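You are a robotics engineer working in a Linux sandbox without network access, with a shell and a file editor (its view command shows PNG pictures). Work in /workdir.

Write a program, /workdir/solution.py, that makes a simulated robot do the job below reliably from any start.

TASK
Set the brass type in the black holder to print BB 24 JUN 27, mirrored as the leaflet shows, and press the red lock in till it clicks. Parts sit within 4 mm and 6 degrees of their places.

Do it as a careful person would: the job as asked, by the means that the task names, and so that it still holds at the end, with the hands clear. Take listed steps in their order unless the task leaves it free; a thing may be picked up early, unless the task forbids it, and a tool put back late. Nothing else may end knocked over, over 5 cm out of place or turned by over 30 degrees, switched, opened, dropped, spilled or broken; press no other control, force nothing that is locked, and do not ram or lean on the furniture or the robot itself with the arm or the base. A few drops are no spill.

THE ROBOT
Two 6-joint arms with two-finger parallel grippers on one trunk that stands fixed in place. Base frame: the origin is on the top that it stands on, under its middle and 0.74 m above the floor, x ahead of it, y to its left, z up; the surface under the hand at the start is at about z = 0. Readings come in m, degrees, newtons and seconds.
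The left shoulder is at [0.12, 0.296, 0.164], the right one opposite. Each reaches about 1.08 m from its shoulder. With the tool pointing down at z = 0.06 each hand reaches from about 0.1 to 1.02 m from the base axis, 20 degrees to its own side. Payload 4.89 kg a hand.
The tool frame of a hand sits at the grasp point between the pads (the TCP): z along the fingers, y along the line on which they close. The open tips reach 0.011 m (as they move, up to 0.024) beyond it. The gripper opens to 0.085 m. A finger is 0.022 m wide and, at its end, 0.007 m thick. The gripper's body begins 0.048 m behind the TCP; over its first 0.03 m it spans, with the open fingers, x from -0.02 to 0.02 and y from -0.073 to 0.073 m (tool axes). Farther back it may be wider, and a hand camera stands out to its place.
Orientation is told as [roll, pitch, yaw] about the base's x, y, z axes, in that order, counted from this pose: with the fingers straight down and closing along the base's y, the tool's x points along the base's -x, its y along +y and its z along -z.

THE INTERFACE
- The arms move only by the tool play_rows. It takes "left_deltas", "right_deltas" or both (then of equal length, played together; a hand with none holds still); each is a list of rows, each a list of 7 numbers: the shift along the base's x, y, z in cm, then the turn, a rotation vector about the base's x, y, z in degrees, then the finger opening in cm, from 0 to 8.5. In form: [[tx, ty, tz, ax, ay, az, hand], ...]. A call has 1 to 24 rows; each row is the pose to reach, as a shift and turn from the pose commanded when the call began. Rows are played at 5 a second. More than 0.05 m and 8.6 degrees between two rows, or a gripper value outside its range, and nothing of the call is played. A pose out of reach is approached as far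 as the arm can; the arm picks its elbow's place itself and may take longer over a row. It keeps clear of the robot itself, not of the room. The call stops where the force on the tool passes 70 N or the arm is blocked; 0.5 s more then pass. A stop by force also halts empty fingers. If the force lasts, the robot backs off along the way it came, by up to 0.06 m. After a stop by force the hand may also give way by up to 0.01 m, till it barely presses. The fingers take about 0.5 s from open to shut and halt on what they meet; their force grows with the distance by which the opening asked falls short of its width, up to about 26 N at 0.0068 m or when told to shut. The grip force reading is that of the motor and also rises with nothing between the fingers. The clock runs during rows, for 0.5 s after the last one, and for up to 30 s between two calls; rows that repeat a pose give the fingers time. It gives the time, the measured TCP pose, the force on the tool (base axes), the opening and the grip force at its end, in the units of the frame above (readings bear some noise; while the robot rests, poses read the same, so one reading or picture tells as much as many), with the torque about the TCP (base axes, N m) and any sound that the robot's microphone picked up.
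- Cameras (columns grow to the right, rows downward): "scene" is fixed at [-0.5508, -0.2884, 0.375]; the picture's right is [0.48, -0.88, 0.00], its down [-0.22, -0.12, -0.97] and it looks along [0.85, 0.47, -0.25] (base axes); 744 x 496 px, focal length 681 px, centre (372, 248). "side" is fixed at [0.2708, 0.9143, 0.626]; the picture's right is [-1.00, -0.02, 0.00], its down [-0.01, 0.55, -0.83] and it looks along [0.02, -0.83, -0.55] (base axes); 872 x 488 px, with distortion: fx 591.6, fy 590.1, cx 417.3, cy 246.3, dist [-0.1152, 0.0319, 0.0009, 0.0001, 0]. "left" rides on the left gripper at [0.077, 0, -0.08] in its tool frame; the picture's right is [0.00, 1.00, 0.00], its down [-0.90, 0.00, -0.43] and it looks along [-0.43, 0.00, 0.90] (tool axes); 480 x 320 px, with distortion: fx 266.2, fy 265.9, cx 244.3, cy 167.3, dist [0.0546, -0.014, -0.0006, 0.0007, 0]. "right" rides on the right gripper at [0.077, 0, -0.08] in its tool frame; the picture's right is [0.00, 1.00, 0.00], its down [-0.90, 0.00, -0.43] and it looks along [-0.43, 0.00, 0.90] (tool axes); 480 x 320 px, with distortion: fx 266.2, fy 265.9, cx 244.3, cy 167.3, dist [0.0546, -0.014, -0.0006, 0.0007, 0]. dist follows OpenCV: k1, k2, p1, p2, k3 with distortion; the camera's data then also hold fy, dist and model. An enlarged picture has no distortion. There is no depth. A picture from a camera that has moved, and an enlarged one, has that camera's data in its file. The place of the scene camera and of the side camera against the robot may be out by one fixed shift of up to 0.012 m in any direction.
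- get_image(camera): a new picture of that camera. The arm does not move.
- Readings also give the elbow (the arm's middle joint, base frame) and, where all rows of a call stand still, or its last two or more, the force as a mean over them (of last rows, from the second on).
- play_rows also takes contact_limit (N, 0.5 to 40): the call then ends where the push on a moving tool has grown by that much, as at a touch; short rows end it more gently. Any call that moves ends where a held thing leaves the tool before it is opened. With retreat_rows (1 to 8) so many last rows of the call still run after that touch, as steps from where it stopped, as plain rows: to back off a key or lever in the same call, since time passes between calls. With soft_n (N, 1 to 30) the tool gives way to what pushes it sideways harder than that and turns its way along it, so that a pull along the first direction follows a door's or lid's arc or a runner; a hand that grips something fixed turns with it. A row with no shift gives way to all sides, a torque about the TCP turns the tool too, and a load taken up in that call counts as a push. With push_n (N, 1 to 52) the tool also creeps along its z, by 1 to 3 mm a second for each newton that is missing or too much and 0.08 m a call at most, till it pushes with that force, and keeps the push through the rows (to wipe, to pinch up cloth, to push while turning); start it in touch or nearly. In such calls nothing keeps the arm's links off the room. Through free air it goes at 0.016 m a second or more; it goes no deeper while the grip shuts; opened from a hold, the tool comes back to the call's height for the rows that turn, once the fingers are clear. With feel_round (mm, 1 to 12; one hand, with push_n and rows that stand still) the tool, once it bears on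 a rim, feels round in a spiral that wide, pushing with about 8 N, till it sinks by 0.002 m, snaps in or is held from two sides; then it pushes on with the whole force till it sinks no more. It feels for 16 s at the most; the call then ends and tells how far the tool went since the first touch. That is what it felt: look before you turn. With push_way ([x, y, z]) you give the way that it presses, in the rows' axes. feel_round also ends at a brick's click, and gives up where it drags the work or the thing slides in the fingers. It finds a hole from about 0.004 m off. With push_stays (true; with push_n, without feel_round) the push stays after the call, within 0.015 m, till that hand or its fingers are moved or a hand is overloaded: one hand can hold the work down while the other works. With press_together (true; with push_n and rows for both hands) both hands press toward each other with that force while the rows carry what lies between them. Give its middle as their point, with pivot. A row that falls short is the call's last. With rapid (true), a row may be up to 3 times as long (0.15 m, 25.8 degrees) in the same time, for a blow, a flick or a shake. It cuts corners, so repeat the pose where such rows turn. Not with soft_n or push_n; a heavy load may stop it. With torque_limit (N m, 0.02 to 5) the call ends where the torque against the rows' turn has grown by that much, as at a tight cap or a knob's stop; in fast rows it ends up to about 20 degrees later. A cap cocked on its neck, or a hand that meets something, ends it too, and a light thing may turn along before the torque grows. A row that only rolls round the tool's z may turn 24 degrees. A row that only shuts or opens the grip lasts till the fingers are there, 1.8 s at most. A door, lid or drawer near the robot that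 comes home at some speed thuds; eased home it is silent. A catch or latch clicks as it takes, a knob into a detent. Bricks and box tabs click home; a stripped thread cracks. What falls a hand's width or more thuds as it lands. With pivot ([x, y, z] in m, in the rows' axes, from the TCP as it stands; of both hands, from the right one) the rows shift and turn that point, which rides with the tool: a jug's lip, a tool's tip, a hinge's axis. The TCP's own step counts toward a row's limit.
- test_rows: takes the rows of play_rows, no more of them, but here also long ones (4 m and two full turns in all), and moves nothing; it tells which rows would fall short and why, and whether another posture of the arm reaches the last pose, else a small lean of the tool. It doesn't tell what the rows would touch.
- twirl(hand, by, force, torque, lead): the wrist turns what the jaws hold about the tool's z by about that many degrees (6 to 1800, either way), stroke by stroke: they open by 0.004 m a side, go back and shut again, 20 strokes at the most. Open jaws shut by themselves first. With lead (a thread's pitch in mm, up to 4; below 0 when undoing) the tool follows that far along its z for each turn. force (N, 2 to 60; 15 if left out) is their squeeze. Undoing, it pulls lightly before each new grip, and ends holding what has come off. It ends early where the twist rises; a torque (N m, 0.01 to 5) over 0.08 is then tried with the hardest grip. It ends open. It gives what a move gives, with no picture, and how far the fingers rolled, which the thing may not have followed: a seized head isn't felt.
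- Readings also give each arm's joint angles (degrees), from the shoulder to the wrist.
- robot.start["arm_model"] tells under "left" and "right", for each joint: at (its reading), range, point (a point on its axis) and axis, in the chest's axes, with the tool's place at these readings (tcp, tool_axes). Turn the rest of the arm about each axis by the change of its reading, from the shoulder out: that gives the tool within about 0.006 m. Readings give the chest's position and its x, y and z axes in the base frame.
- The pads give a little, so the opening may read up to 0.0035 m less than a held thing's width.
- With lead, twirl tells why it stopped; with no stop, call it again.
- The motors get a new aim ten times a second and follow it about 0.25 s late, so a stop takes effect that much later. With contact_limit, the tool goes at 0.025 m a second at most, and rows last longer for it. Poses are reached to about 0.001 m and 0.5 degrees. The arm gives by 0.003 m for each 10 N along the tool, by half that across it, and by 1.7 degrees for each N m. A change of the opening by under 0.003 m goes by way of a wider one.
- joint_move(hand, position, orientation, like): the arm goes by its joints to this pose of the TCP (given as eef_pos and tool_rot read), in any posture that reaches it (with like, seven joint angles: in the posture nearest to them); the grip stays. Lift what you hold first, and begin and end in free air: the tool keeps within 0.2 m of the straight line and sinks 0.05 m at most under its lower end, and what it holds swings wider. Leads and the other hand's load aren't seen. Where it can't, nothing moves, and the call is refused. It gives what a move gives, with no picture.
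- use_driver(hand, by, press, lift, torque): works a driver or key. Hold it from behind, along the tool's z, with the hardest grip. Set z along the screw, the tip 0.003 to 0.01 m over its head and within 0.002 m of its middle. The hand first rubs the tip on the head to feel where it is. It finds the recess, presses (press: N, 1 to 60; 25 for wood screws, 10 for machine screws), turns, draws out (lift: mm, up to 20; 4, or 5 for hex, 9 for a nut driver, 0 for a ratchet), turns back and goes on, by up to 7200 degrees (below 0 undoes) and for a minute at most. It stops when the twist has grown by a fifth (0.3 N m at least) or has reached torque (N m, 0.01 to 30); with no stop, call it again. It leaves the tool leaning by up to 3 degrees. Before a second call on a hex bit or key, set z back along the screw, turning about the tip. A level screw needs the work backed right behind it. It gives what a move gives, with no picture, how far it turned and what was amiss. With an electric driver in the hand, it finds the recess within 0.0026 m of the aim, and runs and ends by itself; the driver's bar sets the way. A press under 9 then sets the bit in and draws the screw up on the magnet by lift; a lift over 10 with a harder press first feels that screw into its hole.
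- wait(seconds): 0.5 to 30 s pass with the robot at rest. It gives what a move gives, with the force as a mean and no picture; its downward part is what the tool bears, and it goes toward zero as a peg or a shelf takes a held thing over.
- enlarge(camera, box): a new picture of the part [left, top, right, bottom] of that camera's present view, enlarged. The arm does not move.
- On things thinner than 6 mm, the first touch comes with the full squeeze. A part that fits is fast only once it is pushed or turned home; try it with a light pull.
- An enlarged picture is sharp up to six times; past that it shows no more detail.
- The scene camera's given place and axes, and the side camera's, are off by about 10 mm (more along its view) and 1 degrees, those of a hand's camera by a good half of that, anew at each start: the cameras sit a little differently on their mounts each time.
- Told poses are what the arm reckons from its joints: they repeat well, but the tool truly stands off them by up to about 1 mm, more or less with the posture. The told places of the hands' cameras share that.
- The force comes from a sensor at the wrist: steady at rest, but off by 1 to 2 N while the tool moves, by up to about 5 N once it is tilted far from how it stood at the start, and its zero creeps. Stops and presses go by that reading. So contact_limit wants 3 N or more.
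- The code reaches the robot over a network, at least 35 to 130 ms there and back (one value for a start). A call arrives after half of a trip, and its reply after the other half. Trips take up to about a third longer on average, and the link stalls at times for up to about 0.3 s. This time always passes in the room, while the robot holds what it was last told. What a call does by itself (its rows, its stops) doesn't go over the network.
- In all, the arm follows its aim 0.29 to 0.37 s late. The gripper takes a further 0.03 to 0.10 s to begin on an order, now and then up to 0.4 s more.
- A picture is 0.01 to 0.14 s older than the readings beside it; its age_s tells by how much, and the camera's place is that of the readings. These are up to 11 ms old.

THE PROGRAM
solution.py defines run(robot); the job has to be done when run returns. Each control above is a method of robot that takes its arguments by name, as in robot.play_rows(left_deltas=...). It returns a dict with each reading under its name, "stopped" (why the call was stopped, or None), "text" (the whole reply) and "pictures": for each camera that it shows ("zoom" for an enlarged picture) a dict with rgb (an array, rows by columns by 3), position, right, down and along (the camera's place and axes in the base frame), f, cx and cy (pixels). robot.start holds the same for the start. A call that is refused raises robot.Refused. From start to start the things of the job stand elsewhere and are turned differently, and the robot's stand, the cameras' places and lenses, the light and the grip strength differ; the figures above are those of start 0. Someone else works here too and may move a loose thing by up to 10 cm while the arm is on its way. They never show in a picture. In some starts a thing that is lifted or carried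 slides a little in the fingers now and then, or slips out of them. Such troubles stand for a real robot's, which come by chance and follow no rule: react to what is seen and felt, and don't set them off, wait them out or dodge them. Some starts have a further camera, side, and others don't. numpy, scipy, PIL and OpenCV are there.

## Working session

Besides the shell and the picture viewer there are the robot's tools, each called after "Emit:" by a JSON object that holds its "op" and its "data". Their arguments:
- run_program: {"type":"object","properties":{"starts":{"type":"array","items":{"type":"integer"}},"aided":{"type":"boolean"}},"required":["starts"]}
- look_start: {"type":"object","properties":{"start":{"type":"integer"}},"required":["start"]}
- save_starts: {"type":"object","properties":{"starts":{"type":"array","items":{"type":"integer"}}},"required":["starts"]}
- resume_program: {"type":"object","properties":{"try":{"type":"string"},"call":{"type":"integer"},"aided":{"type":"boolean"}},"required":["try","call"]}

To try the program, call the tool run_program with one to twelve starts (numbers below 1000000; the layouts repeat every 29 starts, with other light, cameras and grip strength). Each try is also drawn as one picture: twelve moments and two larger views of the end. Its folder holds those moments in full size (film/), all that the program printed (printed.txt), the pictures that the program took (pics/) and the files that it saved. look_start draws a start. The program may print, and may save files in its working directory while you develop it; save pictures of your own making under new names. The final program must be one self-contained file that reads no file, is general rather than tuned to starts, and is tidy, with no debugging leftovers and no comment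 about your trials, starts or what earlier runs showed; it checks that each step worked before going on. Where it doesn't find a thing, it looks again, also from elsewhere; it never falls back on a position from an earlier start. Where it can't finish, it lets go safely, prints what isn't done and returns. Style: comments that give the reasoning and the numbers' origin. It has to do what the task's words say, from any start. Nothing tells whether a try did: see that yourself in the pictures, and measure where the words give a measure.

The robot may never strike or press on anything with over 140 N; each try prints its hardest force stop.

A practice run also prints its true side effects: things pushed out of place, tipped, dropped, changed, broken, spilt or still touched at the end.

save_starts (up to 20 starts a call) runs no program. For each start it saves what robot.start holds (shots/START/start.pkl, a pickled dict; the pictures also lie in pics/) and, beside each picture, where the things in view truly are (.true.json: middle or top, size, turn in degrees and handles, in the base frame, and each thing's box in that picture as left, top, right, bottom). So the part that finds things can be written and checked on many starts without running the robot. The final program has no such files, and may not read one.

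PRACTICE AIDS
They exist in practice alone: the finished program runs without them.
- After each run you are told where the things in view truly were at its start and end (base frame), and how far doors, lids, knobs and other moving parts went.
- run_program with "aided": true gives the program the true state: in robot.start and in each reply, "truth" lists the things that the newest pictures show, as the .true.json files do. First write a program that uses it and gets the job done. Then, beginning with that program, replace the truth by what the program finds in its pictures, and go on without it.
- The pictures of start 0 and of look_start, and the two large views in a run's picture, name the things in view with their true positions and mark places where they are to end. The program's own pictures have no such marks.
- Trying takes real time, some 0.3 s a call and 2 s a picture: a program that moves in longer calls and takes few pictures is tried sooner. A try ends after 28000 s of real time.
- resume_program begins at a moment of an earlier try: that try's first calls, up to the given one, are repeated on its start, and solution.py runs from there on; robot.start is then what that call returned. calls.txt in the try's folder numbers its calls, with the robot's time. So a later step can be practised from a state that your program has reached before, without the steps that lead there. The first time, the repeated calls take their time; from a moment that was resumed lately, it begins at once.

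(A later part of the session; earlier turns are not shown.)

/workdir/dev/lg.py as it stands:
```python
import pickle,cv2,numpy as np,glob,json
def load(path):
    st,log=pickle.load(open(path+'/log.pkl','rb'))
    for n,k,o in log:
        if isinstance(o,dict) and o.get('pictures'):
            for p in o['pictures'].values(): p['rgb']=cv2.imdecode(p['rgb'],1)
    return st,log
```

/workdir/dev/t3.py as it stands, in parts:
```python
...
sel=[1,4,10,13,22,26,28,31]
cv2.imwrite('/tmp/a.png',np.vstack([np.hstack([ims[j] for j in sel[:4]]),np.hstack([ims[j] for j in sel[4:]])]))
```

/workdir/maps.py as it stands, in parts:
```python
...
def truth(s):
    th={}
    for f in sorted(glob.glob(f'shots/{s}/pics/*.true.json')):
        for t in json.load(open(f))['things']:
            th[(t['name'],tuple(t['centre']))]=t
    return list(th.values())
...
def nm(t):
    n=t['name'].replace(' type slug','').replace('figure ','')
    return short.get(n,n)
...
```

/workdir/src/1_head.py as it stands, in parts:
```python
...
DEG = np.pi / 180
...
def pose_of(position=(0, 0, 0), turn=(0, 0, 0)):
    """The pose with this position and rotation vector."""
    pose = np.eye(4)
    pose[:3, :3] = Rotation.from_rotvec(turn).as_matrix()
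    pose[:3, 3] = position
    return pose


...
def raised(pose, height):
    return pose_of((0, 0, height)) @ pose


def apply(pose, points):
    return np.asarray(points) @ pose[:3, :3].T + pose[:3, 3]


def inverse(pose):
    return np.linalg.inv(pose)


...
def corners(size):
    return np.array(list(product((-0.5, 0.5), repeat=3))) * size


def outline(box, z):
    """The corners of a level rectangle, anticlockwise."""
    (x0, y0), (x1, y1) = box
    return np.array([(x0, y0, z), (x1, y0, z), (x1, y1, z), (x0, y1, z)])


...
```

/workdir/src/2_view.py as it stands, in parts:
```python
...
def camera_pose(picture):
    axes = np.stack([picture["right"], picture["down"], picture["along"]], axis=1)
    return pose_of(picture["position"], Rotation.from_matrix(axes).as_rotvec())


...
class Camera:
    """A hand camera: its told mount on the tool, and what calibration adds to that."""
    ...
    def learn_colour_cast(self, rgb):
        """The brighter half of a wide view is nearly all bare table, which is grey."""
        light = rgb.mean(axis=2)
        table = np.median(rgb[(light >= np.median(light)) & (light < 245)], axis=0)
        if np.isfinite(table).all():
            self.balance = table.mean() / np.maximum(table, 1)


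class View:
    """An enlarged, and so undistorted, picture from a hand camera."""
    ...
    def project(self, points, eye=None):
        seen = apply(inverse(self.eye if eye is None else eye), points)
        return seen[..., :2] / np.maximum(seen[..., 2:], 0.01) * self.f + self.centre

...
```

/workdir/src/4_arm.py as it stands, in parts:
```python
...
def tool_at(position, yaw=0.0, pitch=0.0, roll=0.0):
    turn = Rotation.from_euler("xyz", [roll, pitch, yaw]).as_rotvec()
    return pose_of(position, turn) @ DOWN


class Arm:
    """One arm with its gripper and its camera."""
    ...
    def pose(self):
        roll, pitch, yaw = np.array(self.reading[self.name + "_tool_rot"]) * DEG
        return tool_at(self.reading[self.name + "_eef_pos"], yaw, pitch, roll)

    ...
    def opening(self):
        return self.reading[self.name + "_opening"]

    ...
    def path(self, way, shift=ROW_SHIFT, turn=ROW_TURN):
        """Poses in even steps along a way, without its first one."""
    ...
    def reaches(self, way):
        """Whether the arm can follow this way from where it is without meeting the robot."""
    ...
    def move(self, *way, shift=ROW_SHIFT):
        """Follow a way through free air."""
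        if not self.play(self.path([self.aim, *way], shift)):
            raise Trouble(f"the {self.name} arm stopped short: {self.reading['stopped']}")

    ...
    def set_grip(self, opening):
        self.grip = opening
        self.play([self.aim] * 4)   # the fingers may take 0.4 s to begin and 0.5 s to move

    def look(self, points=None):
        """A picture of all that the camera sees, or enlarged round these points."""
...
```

View /tmp/b.png

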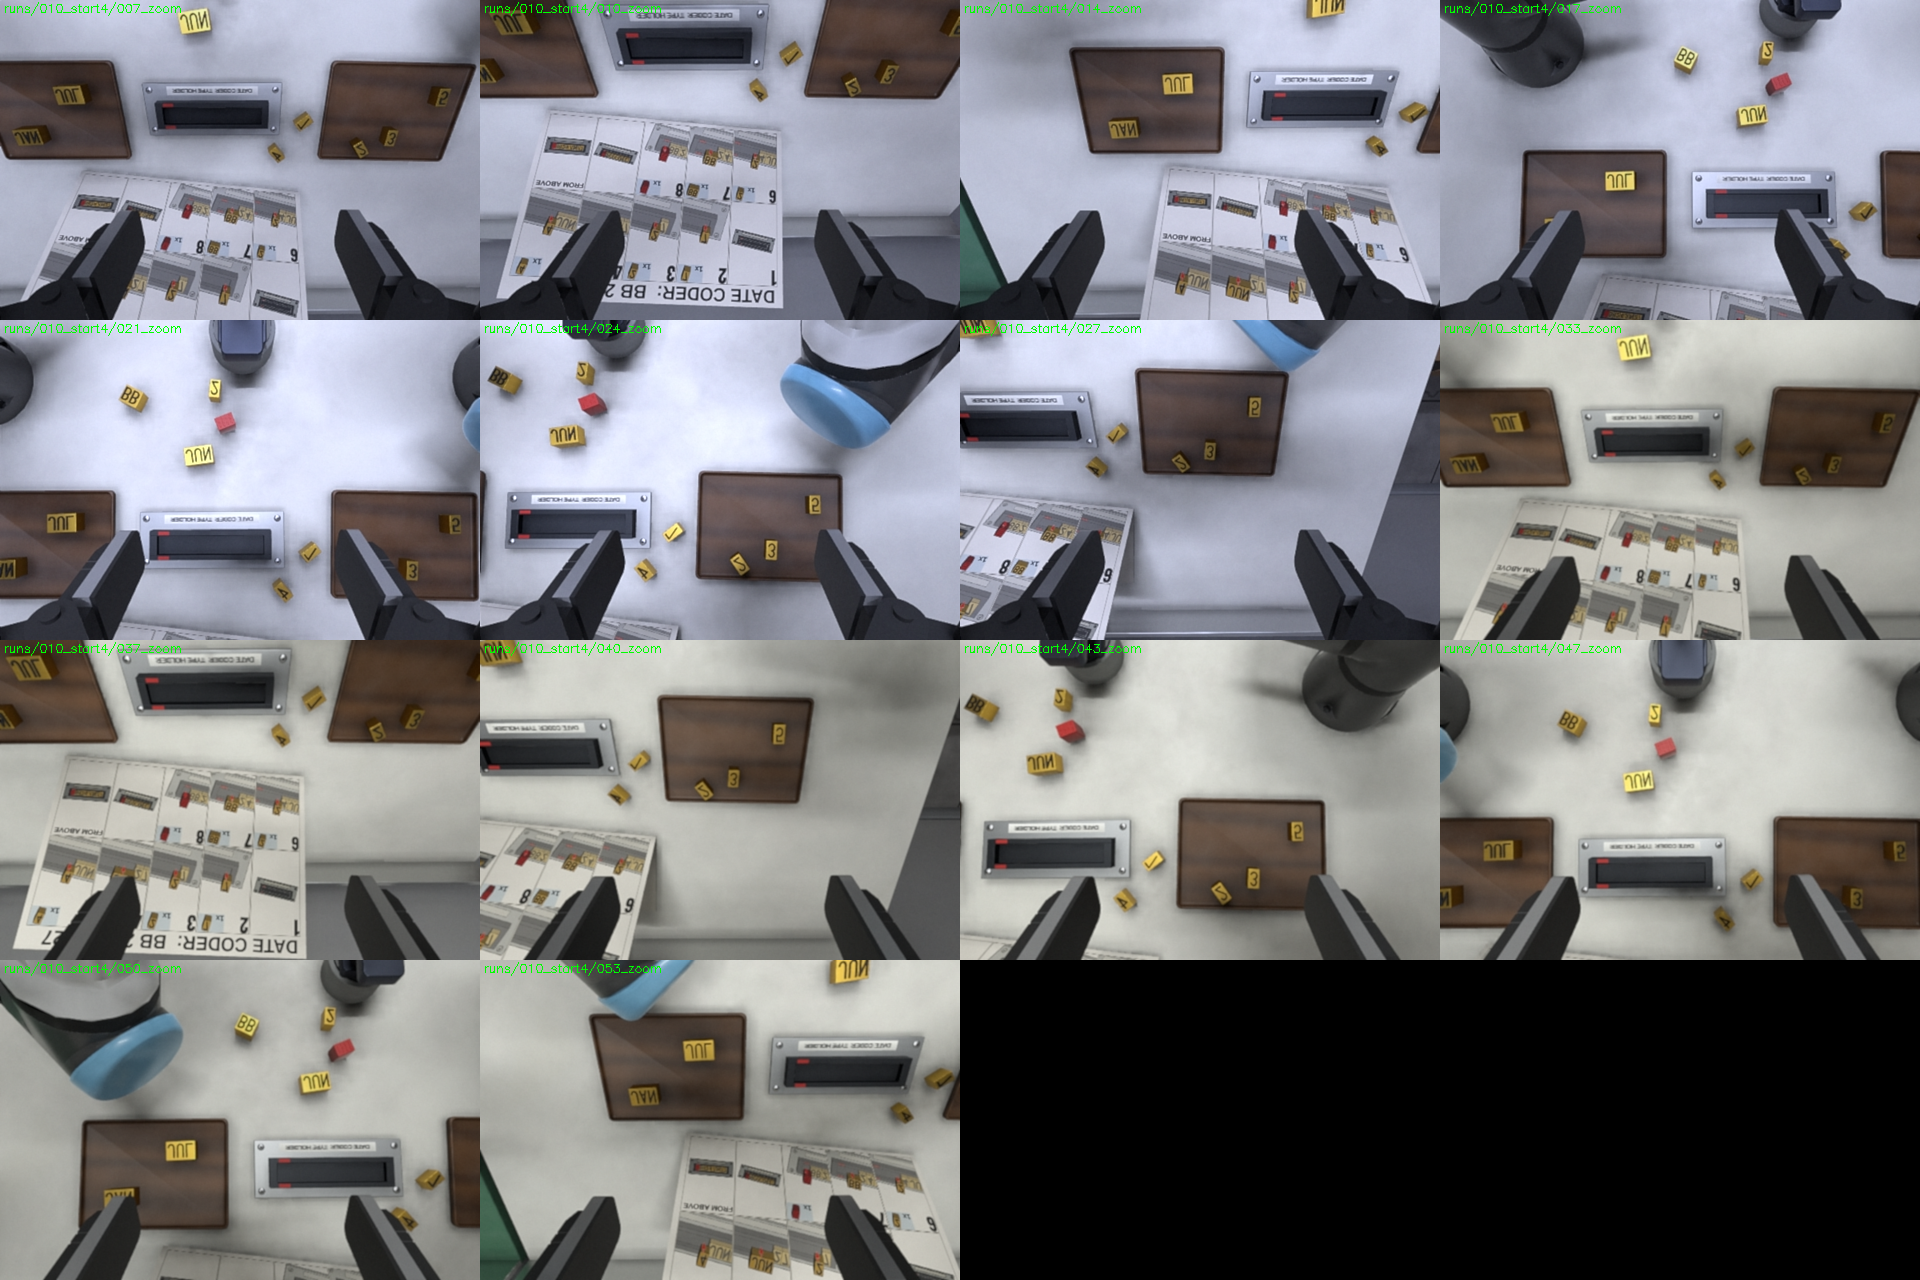

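```bash
cd /workdir && python3 - <<'E'
from maps import *
P=[(s,nm(t),*t['centre'],t['yaw']) for s in range(29) for t in truth(s) if nm(t) in('BB','4','7','2','JUN','L')]
open('/tmp/exp2.py','w').write('''
PARTS=%r
def run(robot):
    A={n:Arm(robot,n) for n in('left','right')}
    for a in A.values():
        a.move(raised(a.aim,max(0,0.36-a.aim[2,3])))
    res={}
    for me,other in(('right','left'),('left','right')):
        a,o=A[me],A[other]
        o.move(tool_at((0.38,o.side*0.56,0.36)))
        a.move(tool_at((0.28,0,0.36)));a.set_grip(.038);a.move(tool_at((0.28,0,0.15)))
        for i,(s,k,x,y,z,yaw) in enumerate(PARTS):
            if x>0.27 and abs(y)<.2: continue
            for f in(0,180):
                w=(yaw+f)*DEG;n=len(robot.log)
                ok=a.reaches([tool_at((.3,0,.11),w),tool_at((x,y,.11),w),tool_at((x,y,2*z+.0097),w)])
                t=robot.log[-1][2]['text'] if len(robot.log)>n else 'j6'
                res[i,me,f]=(ok,t)
        a.move(tool_at((0.28,0,0.36)))
    _pk.dump((PARTS,res),open('res.pkl','wb'))
'''%P)
E
cat src/1_head.py src/2_view.py src/4_arm.py /tmp/exp2.py dev/rec.py > solution.py
```

```text
(no output)
```

Emit:
{"op": "run_program", "data": {"starts": [0], "aided": true}}

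```text
start 0: the program ran to its end; ended at 49 s after 512 calls; force stops 0; side effects: none; picture: runs/011_start0/film.png
truly, at the start (base frame, m): figure seven type slug middle [0.443, 0.42, 0.013], turned -11.0 degrees; figure two type slug middle [0.393, 0.058, 0.013], turned 21.0 degrees; june type slug middle [0.161, -0.105, 0.013], turned 28.0 degrees; figure four type slug middle [0.066, 0.122, 0.013], turned 112.0 degrees; figure two type slug middle [0.219, 0.083, 0.013], turned -107.0 degrees; best before type slug middle [0.481, -0.217, 0.013], turned -19.0 degrees; type lock middle [0.205, 0.035, 0.017], turned -59.0 degrees; leaflet middle [0.595, 0.078, 0.133], turned -106.0 degrees; july type slug middle [0.29, -0.225, 0.018], turned -88.0 degrees; figure five type slug middle [0.29, 0.335, 0.018], turned -88.0 degrees; figure three type slug middle [0.36, 0.27, 0.018], turned -92.0 degrees; word tray middle [0.325, -0.27, 0.006], turned -90.0 degrees; january type slug middle [0.36, -0.315, 0.018], turned -87.0 degrees; figure tray middle [0.325, 0.27, 0.006], turned -90.0 degrees
truly, at the end (base frame, m): figure seven type slug middle [0.443, 0.42, 0.013], turned -11.0 degrees; figure two type slug middle [0.393, 0.058, 0.013], turned 21.0 degrees; june type slug middle [0.161, -0.105, 0.013], turned 28.0 degrees; figure four type slug middle [0.066, 0.122, 0.013], turned 112.0 degrees; figure two type slug middle [0.219, 0.083, 0.013], turned -107.0 degrees; best before type slug middle [0.481, -0.217, 0.013], turned -19.0 degrees; type lock middle [0.205, 0.035, 0.017], turned -59.0 degrees; july type slug middle [0.29, -0.225, 0.018], turned -88.0 degrees; january type slug middle [0.36, -0.315, 0.018], turned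 -87.0 degrees; leaflet middle [0.595, 0.078, 0.133], turned -106.0 degrees; figure three type slug middle [0.36, 0.27, 0.018], turned -92.0 degrees
calls 512 cpu 1.3 time 49.3
```

```bash
cd /workdir && python3 - <<'E'
import pickle,re
P,res=pickle.load(open('runs/011_start0/res.pkl','rb'))
def code(r):
    ok,t=r
    if ok:return 'OK'
    if t=='j6':return 'j6'
    m=re.search(r'row (\d+)',t)
    return ('body' if 'body' in t else 'other' if 'other arm' in t or 'itself' in t else 'far')
import collections
n=collections.Counter()
for i,p in enumerate(P):
    if (i,'left',0) not in res: continue
    c=[code(res[i,h,f]) for h in('left','right') for f in(0,180)]
    n[c.count('OK')]+=1
    if c.count('OK')<=1: print(p,c)
print(n)
for t in list({re.sub(r'[\d.]+','#',t):t for ok,t in res.values() if not ok}.values())[:8]: print('--',t[:420])
E
```

```text
(0, '7', 0.443, 0.42, 0.013, -11.0) ['OK', 'far', 'far', 'far']
(2, '4', 0.184, 0.334, 0.013, -158.0) ['j6', 'body', 'far', 'other']
(3, '4', 0.191, 0.287, 0.018, 148.0) ['far', 'body', 'other', 'other']
(3, 'BB', 0.099, -0.2, 0.013, 47.0) ['other', 'other', 'body', 'j6']
(7, 'BB', 0.245, -0.357, 0.013, 151.0) ['far', 'other', 'j6', 'body']
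(8, '2', 0.137, 0.241, 0.013, 128.0) ['j6', 'body', 'other', 'other']
(8, 'BB', 0.17, -0.326, 0.013, 73.0) ['other', 'other', 'body', 'body']
(9, '2', 0.269, 0.368, 0.018, -131.0) ['body', 'body', 'j6', 'other']
(9, 'JUN', 0.039, -0.136, 0.013, 45.0) ['body', 'body', 'OK', 'j6']
(10, 'BB', 0.21, -0.267, 0.013, 46.0) ['other', 'other', 'body', 'j6']
(10, 'L', 0.142, -0.179, 0.017, 20.0) ['other', 'other', 'OK', 'far']
(12, 'JUN', 0.083, -0.217, 0.013, 151.0) ['far', 'other', 'body', 'body']
(16, '4', 0.147, 0.3, 0.013, -92.0) ['body', 'body', 'other', 'other']
(17, 'JUN', 0.09, -0.23, 0.013, 96.0) ['j6', 'other', 'body', 'body']
(17, '4', 0.556, 0.354, 0.013, 172.0) ['far', 'OK', 'far', 'far']
(20, '2', 0.258, 0.362, 0.013, -50.0) ['body', 'j6', 'other', 'other']
(20, 'JUN', 0.065, -0.182, 0.013, -16.0) ['other', 'far', 'body', 'body']
(21, 'L', 0.148, -0.207, 0.017, -25.0) ['other', 'far', 'body', 'body']
(22, '7', 0.153, 0.25, 0.013, 14.0) ['body', 'body', 'other', 'far']
(23, 'JUN', 0.168, -0.248, 0.018, 48.0) ['other', 'other', 'body', 'j6']
(24, '2', 0.198, 0.297, 0.018, 148.0) ['far', 'body', 'other', 'other']
(24, 'BB', 0.154, -0.296, 0.013, 1.0) ['other', 'other', 'body', 'j6']
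(25, '2', 0.164, 0.21, 0.013, 64.0) ['body', 'body', 'other', 'j6']
(26, '2', 0.4, 0.464, 0.013, 25.0) ['OK', 'j6', 'far', 'far']
(26, 'JUN', 0.133, -0.17, 0.013, 29.0) ['other', 'other', 'OK', 'far']
(26, 'BB', 0.107, -0.232, 0.013, -149.0) ['other', 'other', 'j6', 'body']
(28, '7', 0.04, -0.21, 0.013, -66.0) ['other', 'other', 'body', 'body']
Counter({3: 67, 4: 30, 0: 21, 2: 14, 1: 6})
-- right hand would fall short: row 2, 3 (row 2: joint 3 at its end (1 is at the shoulder); short by 0.042 m and 0.0 degrees; no clear posture reaches the last pose from here; it does with the tool turned by [28.0, -10.0, 0.0] degrees about the base axes)
-- right hand would fall short: row 3, 4, 5 (row 3: joint 6 at its end (1 is at the shoulder); short by 0.002 m and 34.0 degrees; another posture of the arm reaches the last pose)
-- right hand would fall short: row 3, 4, 5 (row 3: joint 6 at its end (1 is at the shoulder); short by 0.002 m and 34.0 degrees; no clear posture reaches the last pose from here)
-- right hand would fall short: row 2, 3 (row 2: the arm would meet the other arm; short by 0.143 m and 0.0 degrees; no clear posture reaches the last pose from here)
-- right hand would fall short: row 2, 3 (row 2: joint 3 at its end (1 is at the shoulder); short by 0.014 m and 0.0 degrees; another posture of the arm reaches the last pose)
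-- right hand would fall short: row 3 (row 3: the arm would meet the robot's body; short by 0.063 m and 0.0 degrees; no clear posture reaches the last pose from here; it does with the tool turned by [-15.0, -1.0, 0.0] degrees about the base axes)
-- j6
-- right hand would fall short: row 2, 3 (row 2: the arm would meet the robot's body; short by 0.063 m and 0.0 degrees; no clear posture reaches the last pose from here; it does with the tool turned by [-29.0, 9.0, 0.0] degrees about the base axes)
```

```bash
cd /workdir && python3 - <<'E'
import pickle
P,res=pickle.load(open('runs/011_start0/res.pkl','rb'))
H=[p for i,p in enumerate(P) if (i,'left',0) in res and sum(res[i,h,f][0] for h in('left','right') for f in(0,180))==0]
H+=[p for p in P if p[0]==4 and p[2]<.09 or p[0]==11 and p[1]=='L']
open('/tmp/exp2.py','w').write('''
PARTS=%r
def run(robot):
    A={n:Arm(robot,n) for n in('left','right')}
    for a in A.values():
        a.move(raised(a.aim,max(0,0.36-a.aim[2,3])))
    res={}
    for me,other in(('right','left'),('left','right')):
        a,o=A[me],A[other]
        o.move(tool_at((0.38,o.side*0.56,0.36)));o.move(tool_at((0.16,o.side*0.84,0.40),o.side*60*DEG))
        a.move(tool_at((0.28,0,0.36)));a.set_grip(.038);a.move(tool_at((0.28,0,0.15)))
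        for i,(s,k,x,y,z,yaw) in enumerate(PARTS):
            near=y*a.side>0
            for f in(0,90,180,270) if near else (0,180):
              for p in (-40,-20,0,20,40) if near else (0,):
                w=(yaw+f)*DEG;n=len(robot.log)
                g=tool_at((x,y,z+.005),w,p*DEG)@pose_of((0,0,-.018))
                if p and np.linalg.norm(apply(g,(0,0,-.1))[:2]-a.foot)<np.linalg.norm(g[:2,3]-a.foot) and abs(y)>.15: continue
                ok=a.reaches([raised(g,.07),g])
                t=robot.log[-1][2]['text'] if len(robot.log)>n else 'j6'
                res[i,near,f,p]=(ok,t)
        a.move(tool_at((0.28,0,0.36)));o.move(tool_at((0.38,o.side*0.56,0.36)))
        if me=='right':a.move(tool_at((0.38,a.side*0.56,0.36)))
    _pk.dump((PARTS,res),open('res.pkl','wb'))
'''%H)
E
cat src/1_head.py src/2_view.py src/4_arm.py /tmp/exp2.py dev/rec.py > solution.py
```

```text
(no output)
```

Emit:
{"op": "run_program", "data": {"starts": [0], "aided": true}}

```text
start 0: the program ran to its end; ended at 51 s after 338 calls; force stops 0; side effects: none; picture: runs/012_start0/film.png
truly, at the start (base frame, m): figure seven type slug middle [0.443, 0.42, 0.013], turned -11.0 degrees; figure two type slug middle [0.393, 0.058, 0.013], turned 21.0 degrees; june type slug middle [0.161, -0.105, 0.013], turned 28.0 degrees; figure four type slug middle [0.066, 0.122, 0.013], turned 112.0 degrees; figure two type slug middle [0.219, 0.083, 0.013], turned -107.0 degrees; best before type slug middle [0.481, -0.217, 0.013], turned -19.0 degrees; type lock middle [0.205, 0.035, 0.017], turned -59.0 degrees; leaflet middle [0.595, 0.078, 0.133], turned -106.0 degrees; july type slug middle [0.29, -0.225, 0.018], turned -88.0 degrees; figure five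 type slug middle [0.29, 0.335, 0.018], turned -88.0 degrees; figure three type slug middle [0.36, 0.27, 0.018], turned -92.0 degrees; word tray middle [0.325, -0.27, 0.006], turned -90.0 degrees; january type slug middle [0.36, -0.315, 0.018], turned -87.0 degrees; figure tray middle [0.325, 0.27, 0.006], turned -90.0 degrees
truly, at the end (base frame, m): figure seven type slug middle [0.443, 0.42, 0.013], turned -11.0 degrees; figure two type slug middle [0.393, 0.058, 0.013], turned 21.0 degrees; june type slug middle [0.161, -0.105, 0.013], turned 28.0 degrees; figure four type slug middle [0.066, 0.122, 0.013], turned 112.0 degrees; figure two type slug middle [0.219, 0.083, 0.013], turned -107.0 degrees; best before type slug middle [0.481, -0.217, 0.013], turned -19.0 degrees; type lock middle [0.205, 0.035, 0.017], turned -59.0 degrees; july type slug middle [0.29, -0.225, 0.018], turned -88.0 degrees; january type slug middle [0.36, -0.315, 0.018], turned -87.0 degrees; leaflet middle [0.595, 0.078, 0.133], turned -106.0 degrees; figure three type slug middle [0.36, 0.27, 0.018], turned -92.0 degrees
calls 338 cpu 0.6 time 51.4
```

```bash
cd /workdir && python3 - <<'E'
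import pickle,re
P,res=pickle.load(open('runs/012_start0/res.pkl','rb'))
def code(r):
    ok,t=r
    if ok:return 'OK'
    if t=='j6':return 'j6'
    return ('body' if 'body' in t else 'other' if 'other arm' in t else 'J'+re.search(r'joint (\d)',t)[1] if 'joint' in t else t[30:70])
for i,p in enumerate(P):
    print(p[:4],'cross:',[code(res[i,False,f,0]) for f in(0,180)],'near:',[(f,q) for (j,n,f,q),r in res.items() if j==i and n and r[0]])
E
```

```text
(2, '4', 0.184, 0.334) cross: ['other', 'other'] near: [(90, 40), (270, -40)]
(3, '4', 0.191, 0.287) cross: ['other', 'other'] near: [(0, -40), (0, -20), (90, 40), (180, 20), (180, 40), (270, -40)]
(3, 'BB', 0.099, -0.2) cross: ['OK', 'OK'] near: [(0, 20), (0, 40), (90, 20), (90, 40), (270, -40), (270, -20)]
(7, 'BB', 0.245, -0.357) cross: ['other', 'other'] near: [(90, -40), (90, -20), (180, 20), (180, 40), (270, 20), (270, 40)]
(8, '2', 0.137, 0.241) cross: ['OK', 'OK'] near: [(0, -40), (0, -20), (90, 40), (180, 20), (180, 40), (270, -40)]
(8, 'BB', 0.17, -0.326) cross: ['other', 'other'] near: [(0, 40), (180, -40)]
(9, '2', 0.269, 0.368) cross: ['other', 'other'] near: [(0, -20), (90, 20), (90, 40), (180, 20), (180, 40), (270, -40), (270, -20)]
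(10, 'BB', 0.21, -0.267) cross: ['OK', 'OK'] near: [(0, 20), (0, 40), (90, -20), (90, 40), (180, -40), (180, -20), (270, 20), (270, 40)]
(12, 'JUN', 0.083, -0.217) cross: ['J6', 'OK'] near: [(0, 20), (0, 40), (180, -40), (180, -20), (270, 20), (270, 40)]
(16, '4', 0.147, 0.3) cross: ['other', 'other'] near: [(0, 40), (180, -40)]
(17, 'JUN', 0.09, -0.23) cross: ['j6', 'OK'] near: [(0, 20), (0, 40), (180, -40), (180, -20), (270, 40)]
(20, '2', 0.258, 0.362) cross: ['other', 'other'] near: [(0, 20), (0, 40), (90, 20), (90, 40), (180, -40), (180, -20)]
(20, 'JUN', 0.065, -0.182) cross: ['OK', 'J6'] near: [(0, -40), (0, -20), (90, 20), (90, 40), (180, 20), (180, 40), (270, -20)]
(21, 'L', 0.148, -0.207) cross: ['OK', 'J6'] near: [(0, -40), (0, 20), (0, 40), (90, 20), (90, 40), (180, -40), (180, -20), (180, 40), (270, -40), (270, -20)]
(22, '7', 0.153, 0.25) cross: ['OK', 'J6'] near: [(0, 40), (90, -40), (90, -20), (180, -40), (270, 20), (270, 40)]
(23, 'JUN', 0.168, -0.248) cross: ['OK', 'OK'] near: [(0, 20), (0, 40), (90, 40), (180, -40), (180, -20), (270, -40)]
(24, '2', 0.198, 0.297) cross: ['other', 'other'] near: [(0, -40), (0, -20), (90, 40), (180, 20), (180, 40), (270, -40)]
(24, 'BB', 0.154, -0.296) cross: ['other', 'other'] near: [(0, 40), (90, 40), (270, -40)]
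(25, '2', 0.164, 0.21) cross: ['OK', 'j6'] near: [(0, -40), (0, -20), (180, 20), (180, 40), (270, 20), (270, 40)]
(26, 'BB', 0.107, -0.232) cross: ['OK', 'OK'] near: [(90, -40), (90, -20), (180, 20), (180, 40), (270, 20), (270, 40)]
(28, '7', 0.04, -0.21) cross: ['OK', 'J6'] near: [(0, -20), (90, 20), (90, 40), (180, 20)]
(4, '2', 0.083, -0.044) cross: ['OK', 'OK'] near: [(0, 0), (0, 20), (90, 0), (90, 20), (90, 40), (180, -20), (180, 0), (270, -40), (270, -20), (270, 0)]
(11, 'L', 0.095, 0.071) cross: ['J6', 'OK'] near: [(0, -40), (0, -20), (0, 0), (0, 20), (90, -20), (90, 0), (90, 20), (90, 40), (180, -20), (180, 0), (180, 20), (180, 40), (270, -40), (270, -20), (270, 0), (270, 20)]
```

View /workdir/runs/012_start0/film.png

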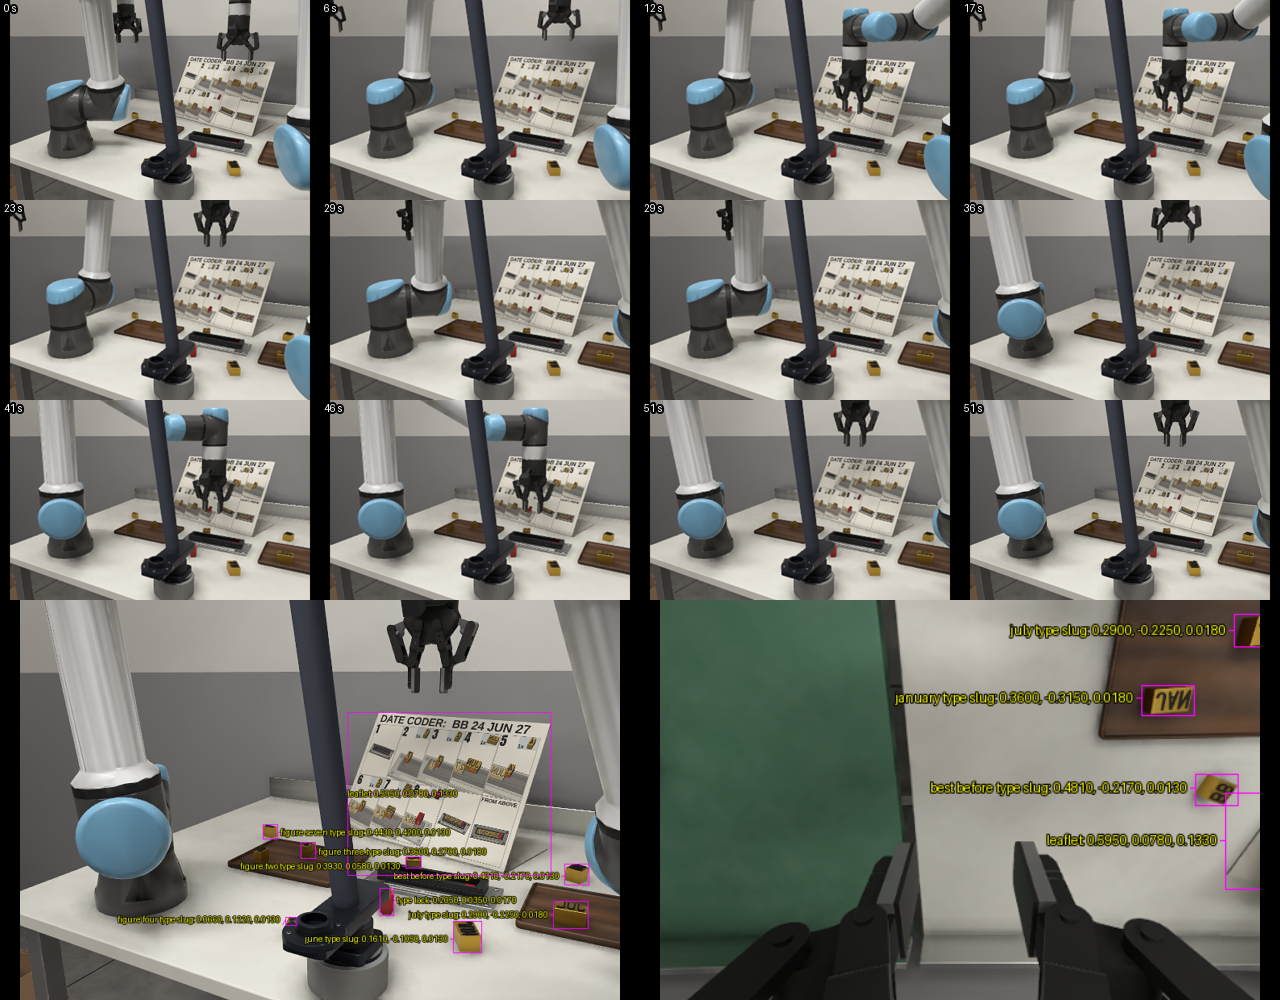

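```bash
cd /workdir && cat > dev/env.py <<'E'
import sys,glob,pickle,time
sys.path.insert(0,'/workdir/dev');sys.path.insert(0,'/workdir')
exec(''.join(open(f).read() for f in sorted(glob.glob('/workdir/src/*.py'))))
from lg import load
short={'best before':'BB','four':'4','seven':'7','two':'2','three':'3','five':'5','june':'JUN','july':'JUL','january':'JAN','type lock':'lock'}
def nm(t):
    n=t['name'].replace(' type slug','').replace('figure ','');return short.get(n,n)
def views(path):
    st,log=load(path);last=st
    tool=lambda r,h:tool_at(r[h+'_eef_pos'],*(np.array(r[h+'_tool_rot'])*DEG)[::-1])
    cams={h:Camera(st['pictures'][h],tool(st,h)) for h in('left','right')};V=[]
    for i,(n,k,o) in enumerate(log):
        if not isinstance(o,dict):continue
        if 'left_opening' in o:last=o
        if n=='enlarge':
            h=k['camera'];p=o['pictures']['zoom'];wide=k['box'][2]-k['box'][0]>479
            if wide:cams[h].learn_colour_cast(p['rgb'])
            v=View(p,cams[h],last[h+'_opening']);v.hand=h;v.truth=o.get('truth');v.call=i+1;v.wide=wide;V.append(v)
    return V
def tile(ims,cols,out='/tmp/a.png'):
    ims=list(ims)+[ims[0]*0]*(-len(ims)%cols)
    cv2.imwrite(out,np.vstack([np.hstack(ims[i:i+cols]) for i in range(0,len(ims),cols)]))
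E
python3 - <<'E'
exec(open('dev/env.py').read())
ims=[]
def ring(r,z): a=np.linspace(0,6.29,40);return np.c_[r*np.cos(a),r*np.sin(a),0*a+z]
for s in(0,4,9):
    st=pickle.load(open(f'shots/{s}/start.pkl','rb'));p=st['pictures']['scene'];im=p['rgb'][:,:,::-1].copy();T=inverse(camera_pose(p))
    for r,z in[(.045,0),(.045,.05),(.045,.1),(.02,.15),(.02,.25),(.02,.35),(.02,.45)]:
        q=apply(T,ring(r,z));cv2.polylines(im,[(q[:,:2]/q[:,2:]*p['f']+[p['cx'],p['cy']]).astype(np.int32)],True,(0,255,0))
    ims.append(cv2.resize(im,(640,427)))
V=views('runs/010_start4')
for v in(V[3],V[4],V[10]):
    im=cv2.resize(v.rgb[:,:,::-1],None,fx=4,fy=4)
    for r,z in[(.045,0),(.045,.05),(.045,.1)]: cv2.polylines(im,[(v.project(ring(r,z))*4).astype(np.int32)],True,(0,255,0))
    c=int(np.clip(v.project([0,0,0.])[0]*4,320,1600));ims.append(im[:427,c-320:c+320])
tile(ims,3)
E
```

```text
(no output)
```

View /tmp/a.png

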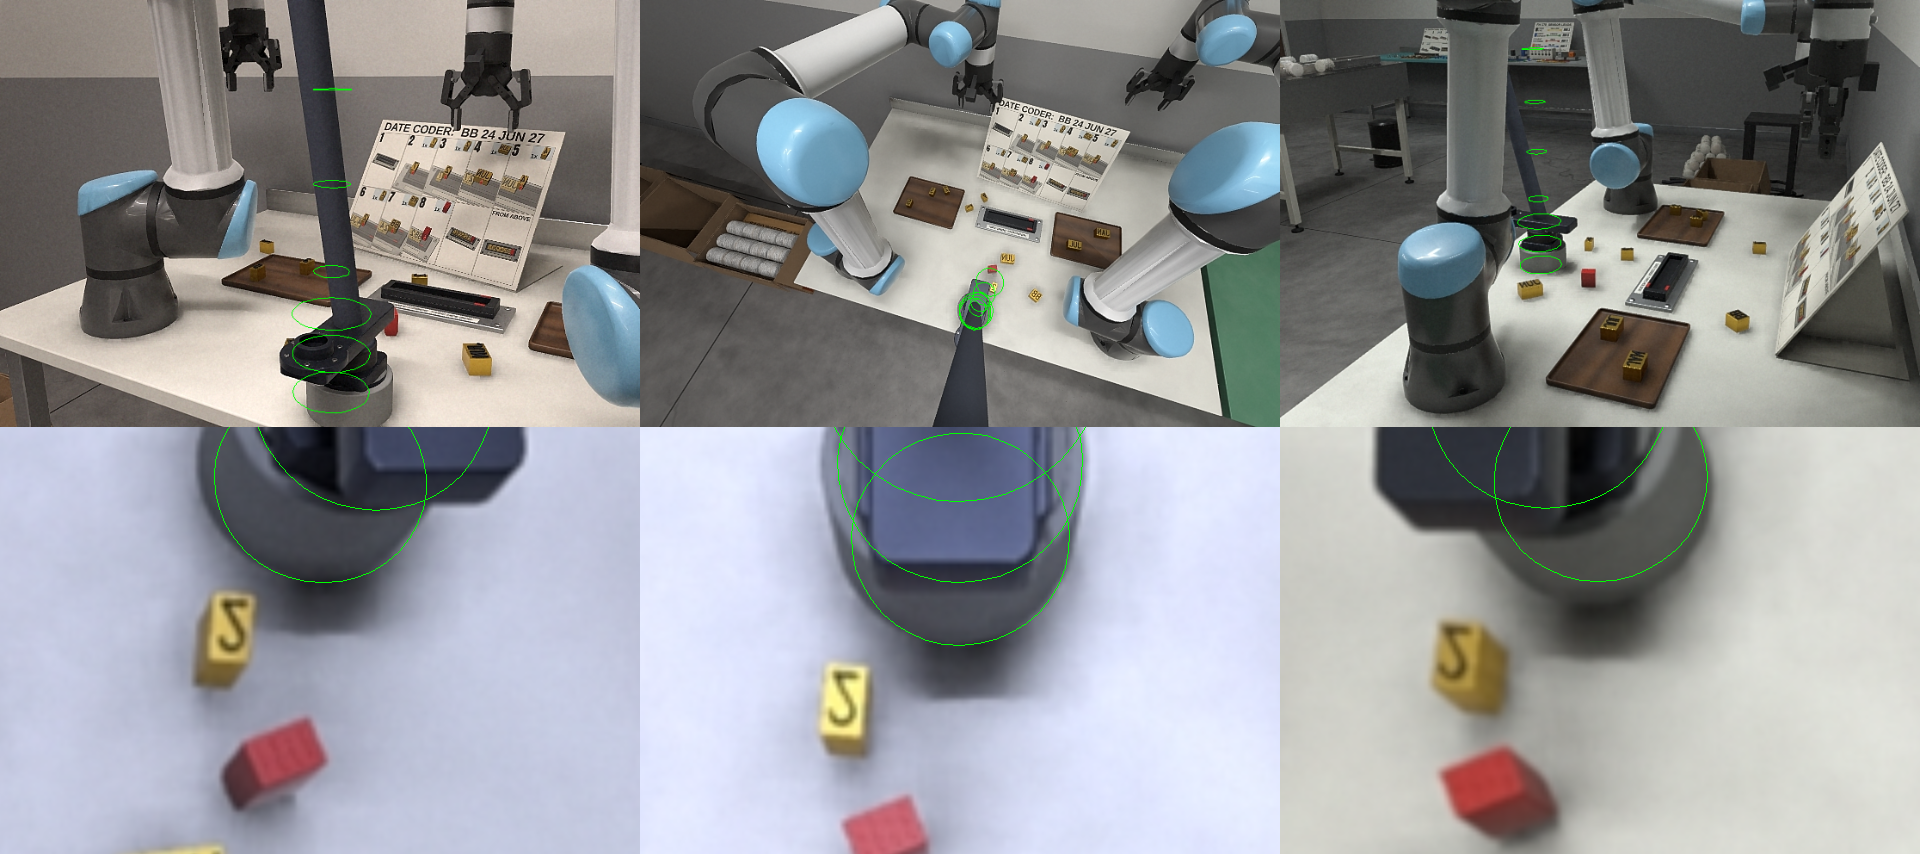

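```bash
cd /workdir && python3 - <<'E'
exec(open('dev/env.py').read())
V=views('runs/010_start4')
def ray(v,px,py,x0):
    c=int(np.clip(v.project([0,0,0.])[0]*4,320,1600))-320
    return v,np.array([(px-x0+c+.5)/4-.5,(py-427+.5)/4-.5])
def tri(obs):
    r=least_squares(lambda p:np.concatenate([v.project(p)-q for v,q in obs]),[.05,0,.08]);return r.x.round(4),r.fun.round(1)
# top face front corners: (-y corner),(+y corner)
print(tri([ray(V[3],366,468,0),ray(V[4],875,560,640)]))
print(tri([ray(V[3],524,468,0),ray(V[4],1036,560,640)]))
ims=[]
for s in (9,2,3,5,6,8,10,14):
    st=pickle.load(open(f'shots/{s}/start.pkl','rb'))
    for cam in('scene','side'):
        if cam not in st['pictures']:continue
        p=st['pictures'][cam];T=inverse(camera_pose(p));pr=lambda P:(lambda q:q[:,:2]/q[:,2:]*p['f']+[p['cx'],p['cy']])(apply(T,P))
        c=pr(np.array([[0,0,.08]]))[0]
        if not(60<c[0]<p['rgb'].shape[1]-60 and 60<c[1]<p['rgb'].shape[0]-60):continue
        o=(c-60).astype(int);im=cv2.resize(p['rgb'][o[1]:o[1]+120,o[0]:o[0]+120,::-1],(360,360),interpolation=cv2.INTER_CUBIC)
        im=(255*(im/255)**.6).astype(np.uint8)
        cv2.polylines(im,[((pr(outline([[-.09,-.03],[.06,.03]],.09))-o)*3).astype(np.int32)],True,(0,255,0));ims.append(im)
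tile(ims[:5],5)
E
```

```text
(array([ 0.0644, -0.0273,  0.1026]), array([ 0.1,  0.4, -0.1, -0.4]))
(array([0.0649, 0.0235, 0.1034]), array([ 0.1,  0.5, -0.1, -0.5]))
```

View /tmp/a.png

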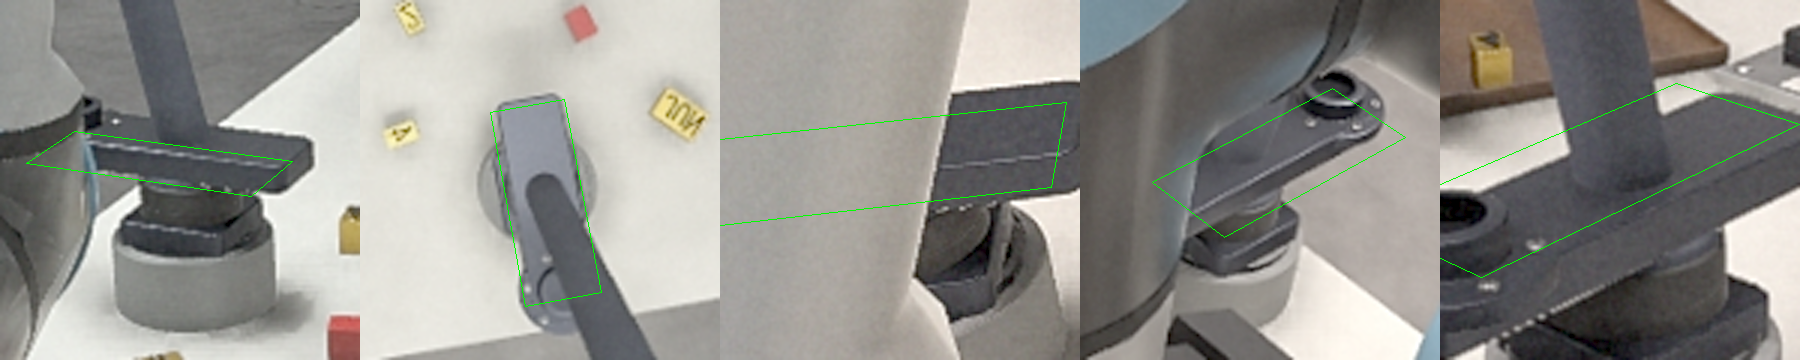

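```bash
cd /workdir && cat > /tmp/exp.py <<'E'

def run(robot):
    A={n:Arm(robot,n) for n in('left','right')}
    for a in A.values():
        a.move(raised(a.aim,max(0,0.36-a.aim[2,3])))
    for me,other in(('right','left'),('left','right')):
        a,o=A[me],A[other]
        o.move(tool_at((0.38,o.side*0.56,0.36)))
        s=a.side
        for j,(x,y,z,yaw,p) in enumerate([(0.28,0,0.36,0,0),(0.28,0,0.36,0,-18),(0.38,s*0.26,0.36,0,0),(0.32,s*.16,0.33,0,30)]):
            g=tool_at((x,y,z),yaw*DEG,p*DEG)
            if a.reaches([g]):
                a.move(g); v=a.look();T=robot.log[-1][2].get('truth');T=T['things'] if isinstance(T,dict) else T
                if j<2: continue
                for t in T:
                    q=v.project(t['centre'])
                    if ('slug' in t['name'] or 'lock' in t['name']) and 20<q[0]<460 and 15<q[1]<215 and t['centre'][1]*s>-.02:
                        a.look(corners([.07,.07,.03])+t['centre'])
            else: print('no',me,x,y,z,p,robot.log[-1][2]['text'])
E
cat src/1_head.py src/2_view.py src/4_arm.py /tmp/exp.py dev/rec.py > solution.py
```

```text
(no output)
```

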